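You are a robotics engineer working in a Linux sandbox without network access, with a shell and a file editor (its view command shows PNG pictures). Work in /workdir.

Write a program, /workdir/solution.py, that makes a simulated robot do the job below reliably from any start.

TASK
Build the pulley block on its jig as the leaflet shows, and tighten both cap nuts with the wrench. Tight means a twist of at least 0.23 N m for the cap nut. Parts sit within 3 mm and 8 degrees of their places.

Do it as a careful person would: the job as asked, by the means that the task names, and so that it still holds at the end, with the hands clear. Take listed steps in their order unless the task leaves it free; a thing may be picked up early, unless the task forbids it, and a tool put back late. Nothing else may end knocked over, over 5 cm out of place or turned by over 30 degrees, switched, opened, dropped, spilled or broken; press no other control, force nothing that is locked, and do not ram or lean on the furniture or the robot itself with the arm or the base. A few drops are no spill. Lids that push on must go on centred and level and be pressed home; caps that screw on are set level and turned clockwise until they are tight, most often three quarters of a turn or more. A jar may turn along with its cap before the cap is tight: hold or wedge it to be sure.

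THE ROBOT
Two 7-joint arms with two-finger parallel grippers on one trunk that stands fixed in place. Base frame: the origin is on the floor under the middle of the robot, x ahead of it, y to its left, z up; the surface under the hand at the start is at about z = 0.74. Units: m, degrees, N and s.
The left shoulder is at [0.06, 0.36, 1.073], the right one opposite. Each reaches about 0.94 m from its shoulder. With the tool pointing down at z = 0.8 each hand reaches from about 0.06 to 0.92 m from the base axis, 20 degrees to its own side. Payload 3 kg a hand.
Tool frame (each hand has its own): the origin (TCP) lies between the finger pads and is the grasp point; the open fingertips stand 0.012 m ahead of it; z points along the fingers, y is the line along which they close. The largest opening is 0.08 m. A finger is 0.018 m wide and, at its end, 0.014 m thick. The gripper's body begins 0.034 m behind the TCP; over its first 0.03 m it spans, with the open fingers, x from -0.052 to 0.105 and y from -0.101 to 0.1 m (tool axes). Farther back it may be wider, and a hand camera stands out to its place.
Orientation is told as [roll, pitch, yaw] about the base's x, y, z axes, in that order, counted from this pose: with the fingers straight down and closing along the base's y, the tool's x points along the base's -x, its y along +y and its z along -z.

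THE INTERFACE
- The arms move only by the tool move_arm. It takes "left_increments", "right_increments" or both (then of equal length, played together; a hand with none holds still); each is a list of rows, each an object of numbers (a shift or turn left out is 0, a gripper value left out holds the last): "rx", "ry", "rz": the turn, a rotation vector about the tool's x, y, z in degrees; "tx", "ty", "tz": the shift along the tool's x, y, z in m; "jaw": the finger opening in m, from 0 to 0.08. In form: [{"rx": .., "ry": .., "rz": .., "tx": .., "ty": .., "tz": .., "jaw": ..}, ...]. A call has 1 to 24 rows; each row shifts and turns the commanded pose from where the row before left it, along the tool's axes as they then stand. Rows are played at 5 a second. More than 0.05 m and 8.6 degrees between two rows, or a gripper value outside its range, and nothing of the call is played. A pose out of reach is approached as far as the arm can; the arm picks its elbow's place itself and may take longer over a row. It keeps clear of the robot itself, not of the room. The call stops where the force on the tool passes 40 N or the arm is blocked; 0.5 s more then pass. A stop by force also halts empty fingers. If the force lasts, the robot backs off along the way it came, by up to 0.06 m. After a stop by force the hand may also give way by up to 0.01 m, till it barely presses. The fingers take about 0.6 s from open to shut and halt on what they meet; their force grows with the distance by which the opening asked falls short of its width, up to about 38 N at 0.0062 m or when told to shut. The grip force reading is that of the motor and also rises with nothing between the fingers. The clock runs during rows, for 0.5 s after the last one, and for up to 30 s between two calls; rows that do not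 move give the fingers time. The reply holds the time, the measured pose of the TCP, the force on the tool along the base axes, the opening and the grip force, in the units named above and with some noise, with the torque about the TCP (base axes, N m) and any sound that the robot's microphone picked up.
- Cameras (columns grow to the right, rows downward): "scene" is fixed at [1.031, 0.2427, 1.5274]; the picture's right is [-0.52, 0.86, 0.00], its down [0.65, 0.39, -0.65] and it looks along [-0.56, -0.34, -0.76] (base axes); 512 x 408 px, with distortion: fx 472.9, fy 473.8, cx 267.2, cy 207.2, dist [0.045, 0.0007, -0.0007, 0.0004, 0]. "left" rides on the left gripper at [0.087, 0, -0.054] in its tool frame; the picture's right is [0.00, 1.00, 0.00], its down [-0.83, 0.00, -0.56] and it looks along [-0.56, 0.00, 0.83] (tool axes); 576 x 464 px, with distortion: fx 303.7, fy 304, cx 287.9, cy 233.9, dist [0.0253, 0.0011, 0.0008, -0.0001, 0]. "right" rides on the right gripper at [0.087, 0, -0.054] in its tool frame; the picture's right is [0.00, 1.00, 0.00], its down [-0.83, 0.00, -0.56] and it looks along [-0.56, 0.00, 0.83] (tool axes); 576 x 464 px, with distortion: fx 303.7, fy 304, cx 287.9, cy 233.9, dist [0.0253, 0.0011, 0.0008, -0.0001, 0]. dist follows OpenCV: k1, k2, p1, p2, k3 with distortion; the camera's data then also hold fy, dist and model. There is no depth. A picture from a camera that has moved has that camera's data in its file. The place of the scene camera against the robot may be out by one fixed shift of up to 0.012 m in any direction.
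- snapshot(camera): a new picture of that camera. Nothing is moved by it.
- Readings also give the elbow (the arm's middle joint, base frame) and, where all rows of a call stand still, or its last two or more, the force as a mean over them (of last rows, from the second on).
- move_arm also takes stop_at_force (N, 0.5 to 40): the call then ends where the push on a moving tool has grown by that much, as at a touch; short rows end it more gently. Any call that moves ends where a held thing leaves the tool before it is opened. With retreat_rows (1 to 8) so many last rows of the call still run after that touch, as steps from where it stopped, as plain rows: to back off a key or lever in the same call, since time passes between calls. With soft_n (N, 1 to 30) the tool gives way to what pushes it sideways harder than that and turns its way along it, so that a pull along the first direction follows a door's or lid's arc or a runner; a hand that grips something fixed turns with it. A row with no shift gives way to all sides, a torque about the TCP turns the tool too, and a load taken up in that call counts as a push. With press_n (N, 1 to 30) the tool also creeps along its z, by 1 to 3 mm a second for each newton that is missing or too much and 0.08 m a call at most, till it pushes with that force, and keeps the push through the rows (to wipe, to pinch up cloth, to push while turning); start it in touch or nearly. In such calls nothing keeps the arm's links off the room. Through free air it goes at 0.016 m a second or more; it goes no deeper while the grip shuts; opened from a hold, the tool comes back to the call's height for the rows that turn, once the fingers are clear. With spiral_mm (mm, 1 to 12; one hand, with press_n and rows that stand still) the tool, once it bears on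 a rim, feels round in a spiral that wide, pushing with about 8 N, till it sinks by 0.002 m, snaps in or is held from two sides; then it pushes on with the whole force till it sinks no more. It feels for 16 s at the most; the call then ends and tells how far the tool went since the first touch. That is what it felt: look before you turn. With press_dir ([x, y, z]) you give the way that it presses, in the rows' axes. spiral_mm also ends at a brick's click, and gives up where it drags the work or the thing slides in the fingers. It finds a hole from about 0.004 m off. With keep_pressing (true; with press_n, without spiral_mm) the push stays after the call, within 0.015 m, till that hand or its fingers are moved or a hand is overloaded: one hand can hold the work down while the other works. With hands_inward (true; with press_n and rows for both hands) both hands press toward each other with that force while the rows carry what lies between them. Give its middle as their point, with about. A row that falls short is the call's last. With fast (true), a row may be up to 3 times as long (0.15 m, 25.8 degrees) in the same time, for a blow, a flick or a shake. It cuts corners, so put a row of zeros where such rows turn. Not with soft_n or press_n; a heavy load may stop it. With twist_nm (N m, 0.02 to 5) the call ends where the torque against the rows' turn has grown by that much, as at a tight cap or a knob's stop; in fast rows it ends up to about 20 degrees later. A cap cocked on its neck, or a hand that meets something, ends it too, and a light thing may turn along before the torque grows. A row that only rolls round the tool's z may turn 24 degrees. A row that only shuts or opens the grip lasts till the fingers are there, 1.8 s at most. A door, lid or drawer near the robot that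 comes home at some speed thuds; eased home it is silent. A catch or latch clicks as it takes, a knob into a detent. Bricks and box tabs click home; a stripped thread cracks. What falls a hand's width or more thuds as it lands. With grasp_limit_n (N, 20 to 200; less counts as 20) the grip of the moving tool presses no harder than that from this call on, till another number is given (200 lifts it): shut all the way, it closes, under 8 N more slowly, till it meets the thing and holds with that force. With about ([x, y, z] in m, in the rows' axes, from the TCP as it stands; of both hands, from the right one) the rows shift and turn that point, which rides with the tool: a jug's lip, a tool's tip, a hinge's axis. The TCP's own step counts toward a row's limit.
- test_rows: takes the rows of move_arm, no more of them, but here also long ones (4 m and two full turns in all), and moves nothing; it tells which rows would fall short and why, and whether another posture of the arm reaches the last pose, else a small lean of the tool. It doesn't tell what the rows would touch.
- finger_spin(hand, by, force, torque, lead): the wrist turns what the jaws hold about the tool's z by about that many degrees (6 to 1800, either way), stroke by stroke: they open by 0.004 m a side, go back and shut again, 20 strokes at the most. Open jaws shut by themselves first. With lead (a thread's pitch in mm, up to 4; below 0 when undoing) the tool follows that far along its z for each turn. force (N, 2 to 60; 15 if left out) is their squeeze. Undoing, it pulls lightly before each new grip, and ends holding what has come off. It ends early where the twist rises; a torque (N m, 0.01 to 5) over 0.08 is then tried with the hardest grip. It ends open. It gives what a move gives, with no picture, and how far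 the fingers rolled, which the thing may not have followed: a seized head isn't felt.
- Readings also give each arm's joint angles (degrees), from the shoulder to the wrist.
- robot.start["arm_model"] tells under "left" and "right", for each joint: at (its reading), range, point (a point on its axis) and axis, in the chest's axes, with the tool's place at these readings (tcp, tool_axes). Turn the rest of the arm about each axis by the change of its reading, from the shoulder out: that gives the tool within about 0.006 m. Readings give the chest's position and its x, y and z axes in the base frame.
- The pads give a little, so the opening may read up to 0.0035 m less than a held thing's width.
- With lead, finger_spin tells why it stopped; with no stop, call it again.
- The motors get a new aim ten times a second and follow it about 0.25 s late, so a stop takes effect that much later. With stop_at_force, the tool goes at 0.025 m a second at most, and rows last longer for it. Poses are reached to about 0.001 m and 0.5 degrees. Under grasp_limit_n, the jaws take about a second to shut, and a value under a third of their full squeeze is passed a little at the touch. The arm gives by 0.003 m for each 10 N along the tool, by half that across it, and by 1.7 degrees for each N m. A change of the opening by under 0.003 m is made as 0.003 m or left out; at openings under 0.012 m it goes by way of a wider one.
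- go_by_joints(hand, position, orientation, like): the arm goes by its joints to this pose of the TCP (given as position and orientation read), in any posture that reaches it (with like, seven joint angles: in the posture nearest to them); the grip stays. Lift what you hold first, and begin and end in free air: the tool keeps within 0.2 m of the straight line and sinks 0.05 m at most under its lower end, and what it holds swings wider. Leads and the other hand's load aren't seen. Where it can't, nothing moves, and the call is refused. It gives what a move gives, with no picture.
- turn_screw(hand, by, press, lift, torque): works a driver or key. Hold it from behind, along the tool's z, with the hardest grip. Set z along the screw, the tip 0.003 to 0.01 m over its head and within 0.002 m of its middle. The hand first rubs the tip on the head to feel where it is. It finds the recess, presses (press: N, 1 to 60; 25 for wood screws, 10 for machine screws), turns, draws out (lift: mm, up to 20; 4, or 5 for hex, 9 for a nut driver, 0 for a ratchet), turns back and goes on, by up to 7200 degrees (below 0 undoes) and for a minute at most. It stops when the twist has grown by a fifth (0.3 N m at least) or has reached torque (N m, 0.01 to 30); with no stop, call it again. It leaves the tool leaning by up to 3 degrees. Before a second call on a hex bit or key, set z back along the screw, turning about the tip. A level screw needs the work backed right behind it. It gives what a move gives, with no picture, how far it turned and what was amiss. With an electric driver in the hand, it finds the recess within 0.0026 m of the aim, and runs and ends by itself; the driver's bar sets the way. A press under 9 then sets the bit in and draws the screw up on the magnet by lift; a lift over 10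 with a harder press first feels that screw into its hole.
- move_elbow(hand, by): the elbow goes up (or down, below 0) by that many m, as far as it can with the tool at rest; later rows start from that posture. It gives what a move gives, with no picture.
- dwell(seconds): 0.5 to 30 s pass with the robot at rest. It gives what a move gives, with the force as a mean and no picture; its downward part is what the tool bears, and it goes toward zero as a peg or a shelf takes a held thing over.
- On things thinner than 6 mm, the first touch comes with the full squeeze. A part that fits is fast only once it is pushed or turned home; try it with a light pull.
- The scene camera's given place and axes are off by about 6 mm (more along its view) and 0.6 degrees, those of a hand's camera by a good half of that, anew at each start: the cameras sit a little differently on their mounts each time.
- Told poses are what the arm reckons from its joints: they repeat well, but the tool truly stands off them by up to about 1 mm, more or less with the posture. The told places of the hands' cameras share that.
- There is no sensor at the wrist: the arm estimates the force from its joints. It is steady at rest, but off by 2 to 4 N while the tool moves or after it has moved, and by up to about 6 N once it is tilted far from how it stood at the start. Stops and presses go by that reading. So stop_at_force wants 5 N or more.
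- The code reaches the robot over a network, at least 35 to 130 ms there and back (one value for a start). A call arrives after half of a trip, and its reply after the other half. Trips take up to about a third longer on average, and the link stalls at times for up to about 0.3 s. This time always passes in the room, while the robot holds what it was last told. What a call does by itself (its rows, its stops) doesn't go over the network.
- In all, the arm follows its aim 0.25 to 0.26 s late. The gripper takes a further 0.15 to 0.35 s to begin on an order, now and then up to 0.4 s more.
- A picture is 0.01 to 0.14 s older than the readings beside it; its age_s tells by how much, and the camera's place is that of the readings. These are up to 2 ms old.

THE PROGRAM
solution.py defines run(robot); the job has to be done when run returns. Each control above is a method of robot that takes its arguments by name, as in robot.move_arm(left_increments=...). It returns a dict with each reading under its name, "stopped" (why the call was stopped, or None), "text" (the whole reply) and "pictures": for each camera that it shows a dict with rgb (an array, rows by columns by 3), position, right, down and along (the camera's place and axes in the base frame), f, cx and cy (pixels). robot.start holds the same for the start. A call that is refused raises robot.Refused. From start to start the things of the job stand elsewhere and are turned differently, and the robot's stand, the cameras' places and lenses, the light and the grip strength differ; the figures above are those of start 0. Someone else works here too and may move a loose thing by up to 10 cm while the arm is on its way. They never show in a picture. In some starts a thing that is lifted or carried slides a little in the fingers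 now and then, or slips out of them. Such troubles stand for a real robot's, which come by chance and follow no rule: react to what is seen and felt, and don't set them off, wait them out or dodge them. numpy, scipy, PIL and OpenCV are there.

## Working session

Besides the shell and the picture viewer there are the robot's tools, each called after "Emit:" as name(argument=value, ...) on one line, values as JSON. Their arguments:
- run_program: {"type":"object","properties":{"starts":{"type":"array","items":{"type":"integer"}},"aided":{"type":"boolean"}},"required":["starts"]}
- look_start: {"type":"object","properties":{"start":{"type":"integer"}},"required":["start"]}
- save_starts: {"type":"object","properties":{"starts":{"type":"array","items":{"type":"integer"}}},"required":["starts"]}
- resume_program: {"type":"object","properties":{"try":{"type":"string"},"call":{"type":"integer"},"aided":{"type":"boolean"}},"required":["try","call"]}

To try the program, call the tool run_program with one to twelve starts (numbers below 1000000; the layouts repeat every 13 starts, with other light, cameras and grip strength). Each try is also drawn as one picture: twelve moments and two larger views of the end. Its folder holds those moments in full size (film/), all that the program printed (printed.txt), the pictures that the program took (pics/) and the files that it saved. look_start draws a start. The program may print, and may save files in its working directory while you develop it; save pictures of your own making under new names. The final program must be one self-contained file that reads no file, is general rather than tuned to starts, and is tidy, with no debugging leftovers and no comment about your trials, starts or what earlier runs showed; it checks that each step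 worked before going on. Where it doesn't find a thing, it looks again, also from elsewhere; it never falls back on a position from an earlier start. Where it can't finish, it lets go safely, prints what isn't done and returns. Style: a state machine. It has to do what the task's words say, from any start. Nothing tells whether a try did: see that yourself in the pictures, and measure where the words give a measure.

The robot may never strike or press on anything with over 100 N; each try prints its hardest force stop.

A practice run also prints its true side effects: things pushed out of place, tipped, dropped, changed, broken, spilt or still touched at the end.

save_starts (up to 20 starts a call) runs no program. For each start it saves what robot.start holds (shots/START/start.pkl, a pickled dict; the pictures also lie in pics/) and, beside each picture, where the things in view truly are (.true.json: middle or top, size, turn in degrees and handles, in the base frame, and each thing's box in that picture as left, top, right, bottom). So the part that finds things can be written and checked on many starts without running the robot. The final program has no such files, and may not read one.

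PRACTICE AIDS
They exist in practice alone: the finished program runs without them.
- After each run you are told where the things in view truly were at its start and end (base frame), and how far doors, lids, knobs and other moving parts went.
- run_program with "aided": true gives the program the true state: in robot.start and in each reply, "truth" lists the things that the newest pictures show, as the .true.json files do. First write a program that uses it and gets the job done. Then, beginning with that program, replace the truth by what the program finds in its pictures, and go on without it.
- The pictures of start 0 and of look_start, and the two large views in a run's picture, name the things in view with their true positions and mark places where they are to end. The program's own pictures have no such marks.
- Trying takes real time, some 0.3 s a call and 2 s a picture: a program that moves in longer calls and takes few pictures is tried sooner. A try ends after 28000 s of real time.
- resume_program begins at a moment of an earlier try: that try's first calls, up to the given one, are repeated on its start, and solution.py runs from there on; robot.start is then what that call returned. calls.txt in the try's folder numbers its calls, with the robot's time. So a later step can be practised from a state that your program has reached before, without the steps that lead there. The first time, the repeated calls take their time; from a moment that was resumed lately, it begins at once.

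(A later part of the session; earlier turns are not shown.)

```bash
cd /workdir && ls runs/044_start2005/pics | grep png | tr '\n' ' ' | cut -c1-6000; echo; cat runs/044_start2005/pics/$(ls runs/044_start2005/pics | grep json | tail -1); cat dev/hook.py; cat dev/res.py; cat dev/x1.py; cat dev/mk.sh
```

```text
000_left.png 000_right.png 000_scene.png 007_scene.png 011_left.png 013_left.png 016_left.png 018_left.png 025_right.png 027_right.png 030_right.png 032_right.png 035_right.png 037_right.png 040_right.png 042_right.png 045_right.png 047_right.png 050_right.png 052_right.png 061_left.png 063_left.png 066_left.png 068_left.png 074_left.png 077_left.png 088_left.png 090_left.png 092_left.png 095_left.png 102_left.png 106_left.png 115_left.png 118_left.png 120_left.png 122_left.png 131_left.png 134_left.png 140_left.png 146_left.png 148_left.png 151_left.png 154_left.png 156_left.png 159_left.png 168_left.png 171_left.png 177_left.png 182_left.png 185_left.png 188_left.png 190_left.png 192_left.png 195_left.png 201_left.png 204_left.png 209_left.png 214_left.png 216_left.png 220_left.png 222_left.png 224_left.png 227_left.png 235_left.png 241_left.png 243_left.png 245_left.png 248_left.png 250_left.png 252_left.png 254_left.png 256_left.png 260_left.png 262_left.png 264_left.png 266_left.png 274_left.png 279_left.png 283_left.png 288_left.png 290_left.png 294_left.png 296_left.png 298_left.png 300_left.png 308_left.png 312_left.png 319_left.png 324_left.png 326_left.png 330_left.png 332_left.png 334_left.png 336_left.png 340_left.png 343_left.png 352_left.png 356_left.png 359_left.png 362_left.png 364_left.png 366_left.png 369_left.png 375_left.png 379_left.png 383_left.png 388_left.png 390_left.png 397_right.png 400_right.png 403_right.png 406_right.png 413_right.png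 418_right.png 420_right.png 423_right.png 425_right.png 428_right.png 430_right.png 432_right.png 445_left.png 447_left.png 449_left.png 451_left.png 455_left.png 457_left.png 459_left.png 465_left.png 467_left.png 469_left.png 472_left.png 475_left.png 477_left.png 479_left.png 487_left.png 489_left.png 491_left.png 493_left.png 496_left.png 498_left.png 500_left.png 507_left.png 509_left.png 511_left.png 513_left.png 516_left.png 518_left.png 520_left.png 527_left.png 529_left.png 531_left.png 533_left.png 536_left.png 538_left.png 540_left.png 547_left.png 549_left.png 551_left.png 553_left.png 556_left.png 558_left.png 560_left.png 567_left.png 569_left.png 571_left.png 573_left.png 575_left.png 577_left.png 579_left.png 581_left.png 583_left.png 585_left.png 587_left.png 594_left.png 596_left.png 598_left.png 600_left.png 602_left.png 604_left.png 606_left.png 608_left.png 610_left.png 612_left.png 614_left.png 621_left.png 623_left.png 625_left.png 627_left.png 630_left.png 632_left.png 634_left.png 640_left.png 642_left.png 645_left.png 647_left.png 649_left.png 651_left.png 653_left.png 655_left.png 657_left.png 659_left.png 661_left.png 667_left.png 669_left.png 672_left.png 674_left.png 677_left.png 679_left.png 681_left.png 687_left.png 689_left.png 691_left.png 693_left.png 695_left.png 697_left.png 699_left.png 701_left.png 704_left.png 706_left.png 708_left.png 714_left.png 716_left.png 718_left.png 720_left.png 723_left.png 725_left.png 727_left.png 734_left.png 736_left.png 738_left.png 740_left.png 742_left.png 744_left.png 746_left.png 748_left.png 750_left.png 752_left.png 754_left.png 

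{"position": [0.5143, -0.0617, 0.9169], "right": [-0.0094, -1.0, 0.0028], "down": [-0.9451, 0.0098, 0.3264], "along": [-0.3264, 0.0004, -0.9452], "f": 303.7, "cx": 287.9, "cy": 233.9, "fy": 304.0, "dist": [0.0253, 0.0011, 0.0008, -0.0001, 0], "model": "radial", "age_s": 0.038}

# ---- dev hook ----
import pickle as _pk, time as _tm, traceback as _tb
_log = open('log.txt', 'w'); _jlog = open('joints.txt', 'w'); _n = [0]; _tag = ['']; _calls = [0]; _job = [None]; _truth = [None]; _t = [0]
def LOG(*a):
    with np.printoptions(precision=2, suppress=True, linewidth=200):
        print(*[round(float(x), 2) if isinstance(x, (float, np.floating)) else x for x in a], file=_log, flush=True)
def P6(T):
    return None if T is None else '(%.1f %.1f %.1f y%.1f t%.1f)' % (*(T[:3, 3] * 1000 - [0, 0, 740]), heading(T[:, 0]), tilt_of(T))
def D6(a, b): return step_between(a, b) * [1e3, 1e3, 1e3, 1, 1, 1]
_View_init = View.__init__
def _vinit(self, picture, camera, tool=None, opening=None, wood=None):
    _View_init(self, picture, camera, tool, opening, wood); self.n = _n[0]
    p = {k: v for k, v in picture.items() if k != 'rgb'}
    p['png'] = cv2.imencode('.png', np.asarray(picture['rgb']))[1]
    j = _job[0]
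    _pk.dump(dict(pic=p, camera=camera, tool=tool, opening=opening, wood=wood, tag=_tag[0], truth=_truth[0], hold=j.hold, part=j.part and (j.part.kind.name, j.part.pose),
                  jig=j.bench and j.bench.jig, mounted=j.bench and [(q.kind.name, q.pose) for q in j.bench.mounted], loose=j.bench and [(q.kind.name, q.pose) for q in j.bench.loose]), open('v%03d.pkl' % _n[0], 'wb')); _n[0] += 1
View.__init__ = _vinit
class _Robot:
    def __init__(s, r): s._r = r
    def __getattr__(s, k):
        f = getattr(s._r, k)
        if k in ('start', 'Refused'): return f
        def g(**kw):
            r = f(**kw); _calls[0] += 1; _t[0] = r.get('time_s', _t[0])
            if k == 'snapshot': _truth[0] = r.get('truth')
            else: print(_calls[0], k, *[r.get(h + x) for h in ('left', 'right') for x in ('_position', '_orientation', '_joint angles', '_elbow')], file=_jlog, flush=True)
            odd = [l for l in r['text'].split('\n') if l and not l.startswith(('left_', 'right_', 'chest', 'time_s', 'hardest press', 'stops so', 'left joints', 'right joints', 'picture'))]
            if odd and k != 'snapshot': LOG('      !', _calls[0], k, [a for a in kw if 'incr' not in a][:1], ' | '.join(odd).split('; the commanded')[0].replace('the force on the tool changed by as much as was asked', 'touch')[:230])
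            return r
        return g
def _true(kind, p):
    c = [t for t in _truth[0] or [] if kind.name.split()[-1] in t['name']]
    if not c: return ''
    t = min(c, key=lambda t: np.linalg.norm(np.array(t['centre']) - p))
    return 'true%s y%s t%s' % (np.round((np.array(t['centre']) - p) * 1e3).astype(int).tolist(), t.get('yaw'), t.get('tilt'))
def _wrap(name, say):
    f = globals()[name]
    def g(*a, **k):
        r = f(*a, **k); say(r, *a, **k); return r
    globals()[name] = g
_wrap('calibrate', lambda r, v, j: LOG('   cal', D6(CAMERA_MOUNT, r[0]), P6(r[1]), r[2]))
_wrap('find_in_hand', lambda r, v, kind, hold, *a: LOG('   hand v%d' % v.n, D6(EYE, inverse(r[0]) @ hold @ EYE)[3:], 'mid', (apply(inverse(r[0]), kind.centre) - apply(inverse(hold), kind.centre)) * 1e3, 'sh', r[1], 'w', v.opening * 1e3, _true(kind, apply(v.tool @ inverse(r[0]), kind.centre))))
_wrap('find_pivoted', lambda r, v, kind, hold, *a: LOG('   pivot v%d' % v.n, D6(EYE, inverse(r[0]) @ hold @ EYE)[3:], 'mid', (apply(inverse(r[0]), kind.centre) - apply(inverse(hold), kind.centre)) * 1e3, 'sh', r[1], 'w', v.opening * 1e3, _true(kind, apply(v.tool @ inverse(r[0]), kind.centre))))
Job.see_hold.__defaults__ = Job.see_hold.__defaults__[:-1] + (find_in_hand,)
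_wrap('find_on_stud', lambda r, v, kind, seat, *a: LOG('   stud v%d' % v[-1].n, D6(seat, r[0]), 'sh', r[1], _true(kind, apply(r[0], kind.centre))))
_wrap('sightings', lambda r, m, kind, *a: _tag[0] == 'inspect' and LOG('   seen v%d' % m.views[-1].n, [(P6(p.pose), _true(kind, p.middle)) for p in r]))
_wrap('find_fallen', lambda r, v, kind, *a: LOG('   fallen v%d' % v[-1].n, r and (P6(r.pose), _true(kind, r.middle))))
_wrap('refine', lambda r, v, kind, pose, *a: _tag[0] in ('pick', 'put_back') and LOG('   refine v%d' % v[-1].n, (r[0][:3, 3] - pose[:3, 3]) * 1e3, D6(pose, r[0])[3:], 'sh', r[1], _true(kind, apply(r[0], kind.centre))))
_wrap('find_through_ring', lambda r, v, pose, w: LOG('   through v%d' % v.n, D6(pose, r), P6(r), _true(nut, apply(r, nut.centre))))
_rh = Job.ring_height
def _r(self):
    r = _rh(self); LOG('   ring', r * 1e3, P6(self.arm.tool @ inverse(self.hold)), np.array(self.arm.read('wrist_force')), np.array(self.arm.read('ft_torque')), _true(nut, self.seat(self.steps[0])[:3, 3])); return r
Job.ring_height = _r
_feel = Arm.feel
def _f(self, *a):
    r = _feel(self, *a); LOG('   feel short', r * 1e3, P6(self.tool), np.array(self.read('wrist_force'))); return r
Arm.feel = _f
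def _state(name):
    f = getattr(Job, name)
    def g(self):
        _tag[0] = name; _job[0] = self; t = _tm.process_time()
        if name not in ('choose', 'plan', 'carry'): LOG(name.upper(), self.part.kind.name if self.part else '', 'call', _calls[0], 't%d' % _t[0], 'v%d' % _n[0])
        if name == 'choose' and self.bench and self.hold is None and self.steps:
            b = self.bench
            _pk.dump(dict(jig=b.jig, leaflet=b.leaflet, top=b.top, ground=b.ground, light=b.rails, parts=[(p.kind.name, p.pose) for p in b.loose], mounted=[(p.kind.name, p.pose) for p in b.mounted],
                          arms=[(a.side, a.mount, a.jig) for a in self.arms], woods=[a.wood for a in self.arms], fixed=b.fixed, fallen=[p.fallen for p in b.loose], arm=self.arm.side, steps=len(self.steps), nuts={k: b.mounted.index(v) for k, v in self.nuts.items()}, home=self.wrench_home), open('c%04d.pkl' % _calls[0], 'wb'))
        try: r = f(self)
        except Exception as e:
            LOG('   EXC', repr(e), '' if isinstance(e, Hindered) else _tb.format_exc()); raise
        if name == 'plan' and self.inspected: LOG('   plan', self.way and (self.way.arm.side, P6(self.way.tool), round(self.way.cost, 1), self.way.firm), 'clearing' * self.clearing)
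        if name == 'survey': LOG('   loose', [(p.kind.name[-4:], *np.round(p.middle[:2] * 1e3).astype(int).tolist()) for p in self.bench.loose])
        if _tm.process_time() - t > 25: LOG('   cpu', _tm.process_time() - t, 'MB', __import__('resource').getrusage(0).ru_maxrss // 1024)
        return r
    setattr(Job, name, g)
for _s in State: _state(_s.name.lower())
def run(robot):
    Job(_Robot(robot)).run()


import glob as _glob
_KN = {k.name: k for k in KINDS}
def restore(robot, run, c, v=None):
    """A Job as it was at the CHOOSE at call c; with v, holding what view v holds."""
    d = _glob.glob('/workdir/runs/%s*' % run)[0]; s = _pk.load(open(d + '/c%04d.pkl' % c, 'rb'))
    st = robot.start
    if 'arm_model' not in st: st['arm_model'] = _pk.load(open('/workdir/shots/0/start.pkl', 'rb'))['arm_model']
    j = Job(_Robot(robot)); _job[0] = j
    b = j.bench = Bench(s['jig'], s['leaflet']); b.fixed = s['ground']; b.top, b.ground, b.rails = s['top'], s['ground'], s['light']
    b.bare=b.top&(cv2.blur(b.rails,(3,3))<0.3); b.loose = [Part(_KN[n], p) for n, p in s['parts']]; b.mounted = [Part(_KN[n], p) for n, p in s['mounted']]
    for a, (side, mount, jig) in zip(j.arms, s['arms']):
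        a.mount, a.jig = mount, jig
        if side == s['arm']: j.arm = a
    for a, w in zip(j.arms, s.get('woods', [])): a.wood = w
    for p, f in zip(b.loose, s.get('fallen', [])): p.fallen = f
    b.fixed = s.get('fixed', b.fixed)
    j.steps = list(STEPS[len(STEPS) - s['steps']:]); j.nuts = {k: b.mounted[i] for k, i in s['nuts'].items()}; j.wrench_home = s['home']; j.surveys = 1
    if v is not None:
        w = _pk.load(open(d + '/v%03d.pkl' % v, 'rb')); kind = _KN[w['part'][0]]
        j.arm = min(j.arms, key=lambda a: -np.linalg.norm(a.tool[:3, 3] - a.home[:3, 3])); b.move_jig(j.arm.jig)
        j.part = min((p for p in b.loose if p.kind is kind), key=lambda p: apart(p.pose, w['part'][1])); b.loose.remove(j.part); j.part.pose = w['part'][1]
        j.hold = w['hold']; j.way = Pick(j.arm, j.part.pose @ j.hold, kind.grips[0], True, 0)
        if kind is wrench and j.wrench_home is None: j.wrench_home = j.part.pose
    return j
def run(robot):
    j = restore(robot, '039_start55', 379)
    j.steps = j.steps[:1]; j.missing = lambda: []
    j.state=State.CHOOSE; j.run()
#!/bin/bash
cd /workdir; cat src/[a-z]_*.py dev/hook.py $1 > solution.py; python -m py_compile solution.py
```

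```bash
cd /workdir && cat src/e_arm.py
```

```text
# ---------------------------------------------------------------------------
# The arms
# ---------------------------------------------------------------------------

CAMERA_MOUNT = pose_of(np.array([[0, -0.82708, -0.56208], [1, 0, 0], [0, -0.56208, 0.82708]]),
                       (0.0875, 0, -0.054))
WIDE_OPEN = 0.08
TOUCH_N = 6.5
CRUISE = 55 * MM        # the least height at which anything is moved across the table
ROWS_PER_CALL = 24
LINK_RADIUS = 0.07
AROUND_LINK = unit(np.array([way for way in itertools.product((-1, 0, 1), (-1, 0, 1), (-1, 0))
                             if any(way)], np.float32)) * LINK_RADIUS
ASIDE = 22              # degrees of the third joint, for holding the elbow to one side
SWIVELS = -10, 10, -52, 52      # degrees off its top: where the elbow can be kept, and where it may stray


class Hindered(Exception):
    """A move ended early: the hand met something, or lost what it held."""


class FellShort(Hindered):
    """A move ended early because the arm does not reach so far."""


def told_camera(picture):
    axes = np.column_stack([picture["right"], picture["down"], picture["along"]])
    return pose_of(Rotation.from_matrix(axes).as_matrix(), picture["position"])


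def lean_and_yaw(tools):
    """Splits the turn of tool poses into a yaw and a lean (a level rotation vector) after it."""
    ahead = tools[:, :3, 2]
    lean = unit(np.cross(-UP, ahead)) * np.degrees(np.arccos(np.clip(-ahead[:, 2:], -1, 1)))
    back = Rotation.from_rotvec(-lean, degrees=True).apply(-tools[:, :3, 0])
    return lean, np.degrees(np.arctan2(back[:, 1], back[:, 0]))


def paced(poses, pace=0.035):
    """Poses, one a row, that follow a path, speeding up and slowing down softly."""
    steps = np.array([step_between(*pair) for pair in zip(poses, poses[1:])])
    efforts = np.maximum(np.linalg.norm(steps[:, :3], axis=1) / pace,
                         np.linalg.norm(steps[:, 3:], axis=1) / 8) + 1e-9
    ends = np.cumsum(efforts)
    for count in itertools.count(1):
        speeds = np.minimum(np.minimum(np.arange(count) + 1, count - np.arange(count)) / 4, 1)
        if speeds.sum() >= ends[-1]:
            break
    marks = np.cumsum(speeds) / speeds.sum() * ends[-1]
    index = np.minimum(np.searchsorted(ends, marks), len(steps) - 1)
    shares = 1 - (ends[index] - marks) / efforts[index]
    return [nudged(poses[k], steps[k] * share) for k, share in zip(index, shares)]


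class Chain:
    """An arm's joints, for telling which poses it reaches with its elbow up."""

    def __init__(self, model, chest):
        self.at, self.range = np.array(model["at"]), np.array(model["range"])
        self.points = apply(chest, model["point"])
        self.axes = unit(np.array(model["axis"]) @ chest[:3, :3].T)
        self.tool = chest @ pose_of(np.array(model["tool_axes"]).T, model["tcp"])
        self.mirror = np.sign(self.axes[0, 2])

    def forward(self, angles):
        """The tool's poses, and a point and the axis of every joint."""
        poses, points, axes = np.tile(EYE, (len(angles), 1, 1)), [], []
        for point, axis, change in zip(self.points, self.axes, (angles - self.at).T):
            points.append(poses[:, :3, :3] @ point + poses[:, :3, 3])
            axes.append(poses[:, :3, :3] @ axis)
            joint = steps_as_poses(np.c_[np.zeros((len(angles), 3)), np.outer(change, axis)])
            joint[:, :3, 3] = point - joint[:, :3, :3] @ point
            poses = poses @ joint
        return poses @ self.tool, np.stack(points, 1), np.stack(axes, 1)

    def balls(self, angles):
        """The middles of balls that fill the upper arm, the elbow, the forearm and the wrist."""
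        tools, points, axes = self.forward(angles)
        shoulder, _, upper, elbow, _, wrist, flange = points.transpose(1, 0, 2)
        forearm = axes[:, 4] * np.sign(np.sum(axes[:, 4] * (wrist - elbow), 1, keepdims=True))
        bulge = self.mirror * unit(np.cross(flange - wrist, tools[:, :3, 2]))
        return np.stack([upper + share * (shoulder - upper) for share in (0.1, 0.35)]
                        + [elbow + side * axes[:, 3] for side in (-0.055, 0, 0.055)]
                        + [wrist - back * forearm + side * bulge for back, side in
                           ((0.31, 0), (0.23, 0), (0.16, 0.03), (0.08, 0.07), (0, 0.07), (0, 0))], 1)

    def overlaps(self, angles, relief):
        """How deep the links would be in what stands on the table, for each of the SWIVELS."""
        balls = self.balls(angles)
        axis = unit(balls[:, -1:] - self.points[0])
        aside = np.cross(axis, balls - self.points[0])
        aside[:, -3:] = 0
        swung = np.float32([balls + np.sin(swivel) * aside + (1 - np.cos(swivel)) * np.cross(axis, aside)
                            for swivel in np.radians(SWIVELS)])
        return relief.under(swung[..., None, :] + AROUND_LINK, roomy=True).max((2, 3))

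    def bearing(self, tools):
        way = tools[:, :2, 3] - self.points[0, :2]
        return np.degrees(np.arctan2(way[:, 1], way[:, 0]))

    def stretch(self, places):
        return np.linalg.norm(places - self.points[0, :2], axis=-1)

    def wrist_roll(self, tools):
        """About where the last joint stands at these poses."""
        middle = self.range[6].mean()
        return middle + wrap(self.mirror * (self.bearing(tools) - lean_and_yaw(tools)[1]) - middle)

    def solve(self, tools, third=0.0):
        """For each pose: how awkward it is (inf out of reach), and the joints' angles.

        The third joint's angle is given: with 0 the elbow is at its top.
        """
        angles = np.tile([0.0, 25, third, 110, 0, 45, 0], (len(tools), 1))
        angles[:, 0], angles[:, 6] = self.mirror * self.bearing(tools), self.wrist_roll(tools)
        guess, free = angles[:, 6].copy(), [0, 1, 3, 4, 5, 6]
        for _ in range(12):
            poses, points, axes = self.forward(angles)
            turns = Rotation.from_matrix(tools[:, :3, :3] @ poses[:, :3, :3].transpose(0, 2, 1))
            miss = np.c_[tools[:, :3, 3] - poses[:, :3, 3], 0.2 * turns.as_rotvec()]
            slopes = np.dstack([np.cross(axes, poses[:, None, :3, 3] - points), 0.2 * axes])[:, free]
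            step = np.linalg.solve(slopes @ slopes.transpose(0, 2, 1) + 2e-4 * np.eye(6),
                                   slopes @ miss[..., None])[..., 0]
            angles[:, free] += np.degrees(step / np.maximum(1, 2 * abs(step).max(1))[:, None])
            angles[:, 3] = np.maximum(angles[:, 3], self.range[3, 0])
        room = np.minimum(angles - self.range[:, 0], self.range[:, 1] - angles).min(1)
        room = np.minimum(room, np.minimum(guess - self.range[6, 0], self.range[6, 1] - guess))
        bend = angles[:, 5] * np.exp(1j * np.radians(angles[:, 4]))     # of the wrist: down, and sideways
        cost = (np.maximum(35 - room, 0) / 20) ** 2 + 2 * ramp(bend.real + abs(bend.imag) / 3, 20, -10)
        cost[(room < 10) | (np.linalg.norm(miss, axis=1) > MM)] = np.inf
        return cost, angles


class Arm:
    """One arm with its hand and camera."""

    def __init__(self, robot, side, readings):
        self.robot, self.side, self.readings = robot, side, readings
        chest = pose_of(np.array(readings["chest axes"]).T, readings["chest position"])
        self.chain = Chain(readings["arm_model"][side], chest)
        self.home = shift(0.27, 0.5 if side == "left" else -0.5, 1.15) @ DOWN
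        self.mount = CAMERA_MOUNT
        self.jig = None     # the jig's pose as this arm reckons it
        self.wood = None    # the hue of the table in its camera

    def read(self, name):
        return self.readings[f"{self.side}_{name}"]

    @property
    def tool(self):
        axes = Rotation.from_euler("xyz", self.read("orientation"), degrees=True).as_matrix()
        return pose_of(axes, self.read("position")) @ DOWN

    @property
    def opening(self):
        return self.read("width")

    def call(self, control, **arguments):
        """Uses a control of the robot and returns why it stopped, if it did."""
        self.readings.update(getattr(self.robot, control)(**arguments))
        return self.readings["stopped"]

    def play(self, rows, **options):
        """Plays rows of any number, up to one that is out of reach. False if they were stopped."""
        for first in range(0, len(rows), ROWS_PER_CALL):
            options[f"{self.side}_increments"] = rows[first:first + ROWS_PER_CALL]
            if self.call("move_arm", **options) or "out of reach" in self.readings["text"]:
                break
        return not self.readings["stopped"]

    def follow(self, poses, jaw=None, jaw_row=0, **options):
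        """Takes the tool through these poses, one a row. False if it was stopped on the way."""
        steps = [step_between(first, second) for first, second in zip([self.tool, *poses], poses)]
        rows = [dict(zip(("tx", "ty", "tz", "rx", "ry", "rz"), map(float, step))) for step in steps]
        if jaw is not None:
            rows[jaw_row]["jaw"] = float(min(jaw, WIDE_OPEN))
        return self.play(rows + [{}, {}], **options)

    def sweep(self, poses, jaw=None, jaw_row=0, within=(12 * MM, 5)):
        """Like follow(), for a move through free air that has to arrive."""
        if not self.follow(poses, jaw, jaw_row):
            raise Hindered(self.readings["stopped"])
        if not is_near(self.tool, poses[-1], *within):
            raise FellShort("the hand fell short of its goal")

    def slide(self, goal, pace=8 * MM, **options):
        """A short, straight move. False if it was stopped on the way."""
        step = step_between(self.tool, goal)
        count = int(max(np.linalg.norm(step[:3]) / pace, np.linalg.norm(step[3:]) / 3)) + 1
        return self.follow([nudged(self.tool, step * k / count) for k in range(1, count + 1)],
                           **options)

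    def rise(self, by, **options):
        return self.slide(shift(z=by) @ self.tool, **options)

    def feel(self, height, pace=2.5 * MM):
        """Lowers the tool to a height, or until it touches. Returns how far above that it ended."""
        self.rise(height - self.tool[2, 3], pace=pace, stop_at_force=TOUCH_N)
        return self.tool[2, 3] - height

    def settle(self, goal):
        """Goes to a pose near by, and makes up for the friction in the joints."""
        for tolerance in (0.3, 0.3, 0.4, 0.5, 0.7, 1.0, 1.5):
            if is_near(self.tool, goal, tolerance * MM, tolerance + 0.1):
                return
            if not self.slide(goal):
                break
        raise Hindered("the hand does not come to rest at its goal")

    def route(self, goal, upright_midway=False):
        """Closely spaced poses on the direct way to the goal, within the wrist's range."""
        ends = np.array([self.tool, goal])
        leans, yaws = lean_and_yaw(ends)
        rolls = np.array([self.read("joint angles")[6], self.chain.wrist_roll(ends)[1]])
        likely = self.chain.bearing(ends) - self.chain.mirror * rolls
        yaws = likely + wrap(yaws - likely)
        midway = leans.mean(0) * (not upright_midway)
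        count = int(max(apart(*ends) / (8 * MM), abs(yaws[1] - yaws[0]) / 3,
                        np.linalg.norm(leans - midway, axis=1).max() / 1.5)) + 2
        turns = np.zeros((count, 6))
        turns[:, 5] = np.linspace(*yaws, count)
        shares = np.maximum(np.linspace([1, -1], [-1, 1], count), 0)
        moves = np.c_[np.linspace(*ends[:, :3, 3], count), midway + shares @ (leans - midway)]
        return steps_as_poses(moves) @ steps_as_poses(turns) @ DOWN

    def raised(self, route, relief, points):
        """The route, raised till these points of the hand and the arm's links are clear."""
        step_up = shift(z=1) - EYE
        needed = np.maximum(relief.lift(route, points, roomy=True) + 8 * MM,
                            TABLE + CRUISE - apply(route, points)[..., 2].min(1))
        angles = self.chain.solve(route + np.multiply.outer(needed.clip(0), step_up))[1]
        needed += np.clip(2.5 * self.chain.overlaps(angles, relief).max(0), 0, 0.15)
        count = np.arange(len(route))
        ahead = np.maximum(abs(count - count[:, None]) - 2, 0) * 6 * MM
        return route + np.multiply.outer((needed - ahead).max(1).clip(0), step_up)

    def clear_route(self, goal, relief, points):
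        """A raised route. The tool comes upright on it if that keeps the wrist from whirling round."""
        routes = [self.raised(self.route(goal, upright), relief, points) for upright in (False, True)]
        (_, direct), (costs, upright) = map(self.chain.solve, routes)
        whirls = [abs(np.diff(angles[:, 4])).max() for angles in (direct, upright)]
        return routes[1] if np.isfinite(costs).all() and whirls[1] + 10 < whirls[0] else routes[0]

    def travel(self, goal, relief, load=np.zeros((0, 3)), jaw=None):
        """Goes up, across and down to the goal, keeping the hand and its load over everything."""
        points = np.vstack([hand_points(self.opening, self.opening if jaw is None else jaw), load])
        poses = self.clear_route(goal, relief, points)
        rising, across, sinking = map(paced, ([self.tool, poses[0]], poses, [poses[-1], goal]))
        if self.chain.overlaps(self.chain.solve(goal[None])[1], relief).max() < 0:
            self.sweep(rising + across + sinking, jaw, len(rising))
            self.raise_elbow()
        else:
            self.sweep(rising + across, jaw, len(rising), within=(0.04, 12))
            clearest = min((0, -ASIDE, ASIDE), key=lambda third: self.cramp(goal, relief, third))
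            self.swing_elbow(clearest, goal[2, 3] + 0.08)
            self.sweep(paced([self.tool, goal]))

    def cramp(self, goal, relief, third):
        """How little room the arm has on its way down to the goal, with its third joint at this angle."""
        costs, angles = self.chain.solve(np.array([self.tool, goal]), third)
        return self.chain.overlaps(angles[1:], relief).clip(-0.04).sum() + 0.01 * min(costs.max(), 50)

    def raise_elbow(self):
        """Brings the elbow back up where it has strayed to one side."""
        cost, angles = self.chain.solve(self.tool[None])
        sag = self.chain.forward(angles)[1][0, 3, 2] - self.read("elbow")[2]
        if np.isfinite(cost[0]) and sag > 0.03:
            self.call("move_elbow", hand=self.side, by=float(sag))

    def swing_elbow(self, third, height):
        """Brings the third joint to this angle, with the tool at least so high."""
        angles = self.read("joint angles")
        if abs(wrap(angles[2] - third, 180)) > 10:
            self.rise(max(height - self.tool[2, 3], 0), pace=0.02)
            usual = self.chain.solve(self.tool[None], third)[1][0]
            turned_over = np.r_[wrap(usual[:3] * [1, -1, 1] + [180, 0, 180]), usual[3:]]
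            like = min(usual, turned_over, key=lambda posture: abs(posture - angles).sum())
            self.call("go_by_joints", hand=self.side, position=self.read("position"),
                      orientation=self.read("orientation"), like=like.tolist())

    def set_jaw(self, opening):
        self.play([{"jaw": float(min(opening, WIDE_OPEN))}, {}, {}, {}])

    def look(self):
        picture = self.robot.snapshot(camera=self.side)["pictures"][self.side]
        axes = told_camera(picture)[:3, :3] @ CAMERA_MOUNT[:3, :3].T
        tool = pose_of(Rotation.from_matrix(axes).as_matrix(), self.read("position"))
        return View(picture, tool @ self.mount, tool, self.opening, self.wood)
```

```bash
cd /workdir && cat > dev/mont.py <<'EOF'
import sys, glob, cv2, numpy as np
d = glob.glob('/workdir/runs/%s*' % sys.argv[1])[0]
ims = []
for n in sys.argv[2:]:
    f = glob.glob(d + '/pics/%03d_*.png' % int(n))[0]
    im = cv2.resize(cv2.imread(f), (432, 348)); cv2.putText(im, n, (5, 20), 0, 0.7, (0, 0, 255), 2); ims.append(im)
while len(ims) % 4: ims.append(0 * ims[0])
cv2.imwrite('/tmp/b.png', np.vstack([np.hstack(ims[i:i + 4]) for i in range(0, len(ims), 4)]))
EOF
python dev/mont.py 044_start2005 457 469 479 500 520 540 560 614 634 661 681 708 727 738 750 754; sed -n 395,470p runs/044_start2005/calls.txt | tr '\n' ';'
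```

```text
395 950.9 s move_arm;396 954.5 s move_arm;397 956.2 s move_arm;398 961.8 s move_arm;399 962.5 s move_arm;400 962.6 s snapshot;401 966.7 s move_arm;402 966.8 s snapshot;403 970.6 s move_arm;404 970.6 s snapshot;405 974.8 s move_arm;406 974.9 s snapshot;407 988.8 s move_arm;408 991.4 s move_arm;409 991.4 s snapshot;410 996.1 s move_arm;411 996.2 s snapshot;412 1000.8 s move_arm;413 1000.8 s snapshot;414 1016.9 s move_arm;415 1019.5 s move_arm;416 1023.7 s move_arm;417 1025.4 s move_arm;418 1030.6 s move_arm;419 1030.7 s snapshot;420 1034.8 s move_arm;421 1034.9 s snapshot;422 1038.7 s move_arm;423 1038.7 s snapshot;424 1042.9 s move_arm;425 1043.0 s snapshot;426 1056.9 s move_arm;427 1059.6 s move_arm;428 1059.7 s snapshot;429 1064.2 s move_arm;430 1064.3 s snapshot;431 1068.9 s move_arm;432 1069.0 s snapshot;433 1084.8 s move_arm;434 1087.3 s move_arm;435 1090.7 s move_arm;436 1092.5 s move_arm;437 1098.1 s move_arm;438 1098.8 s move_arm;439 1098.9 s snapshot;440 1103.0 s move_arm;441 1103.1 s snapshot;442 1106.9 s move_arm;443 1107.0 s snapshot;444 1111.1 s move_arm;445 1111.2 s snapshot;446 1125.8 s move_arm;447 1128.4 s move_arm;448 1128.5 s snapshot;449 1133.0 s move_arm;450 1133.1 s snapshot;451 1138.4 s move_arm;452 1138.5 s snapshot;453 1154.7 s move_arm;454 1156.8 s move_arm;455 1159.4 s move_arm;456 1161.1 s move_arm;457 1166.5 s move_arm;458 1166.5 s snapshot;459 1170.8 s move_arm;460 1170.9 s snapshot;461 1174.7 s move_arm;462 1174.7 s snapshot;463 1179.7 s move_arm;464 1179.8 s snapshot;465 1193.7 s move_arm;466 1197.0 s move_arm;467 1197.0 s snapshot;468 1201.6 s move_arm;469 1201.6 s snapshot;470 1207.0 s move_arm;
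```

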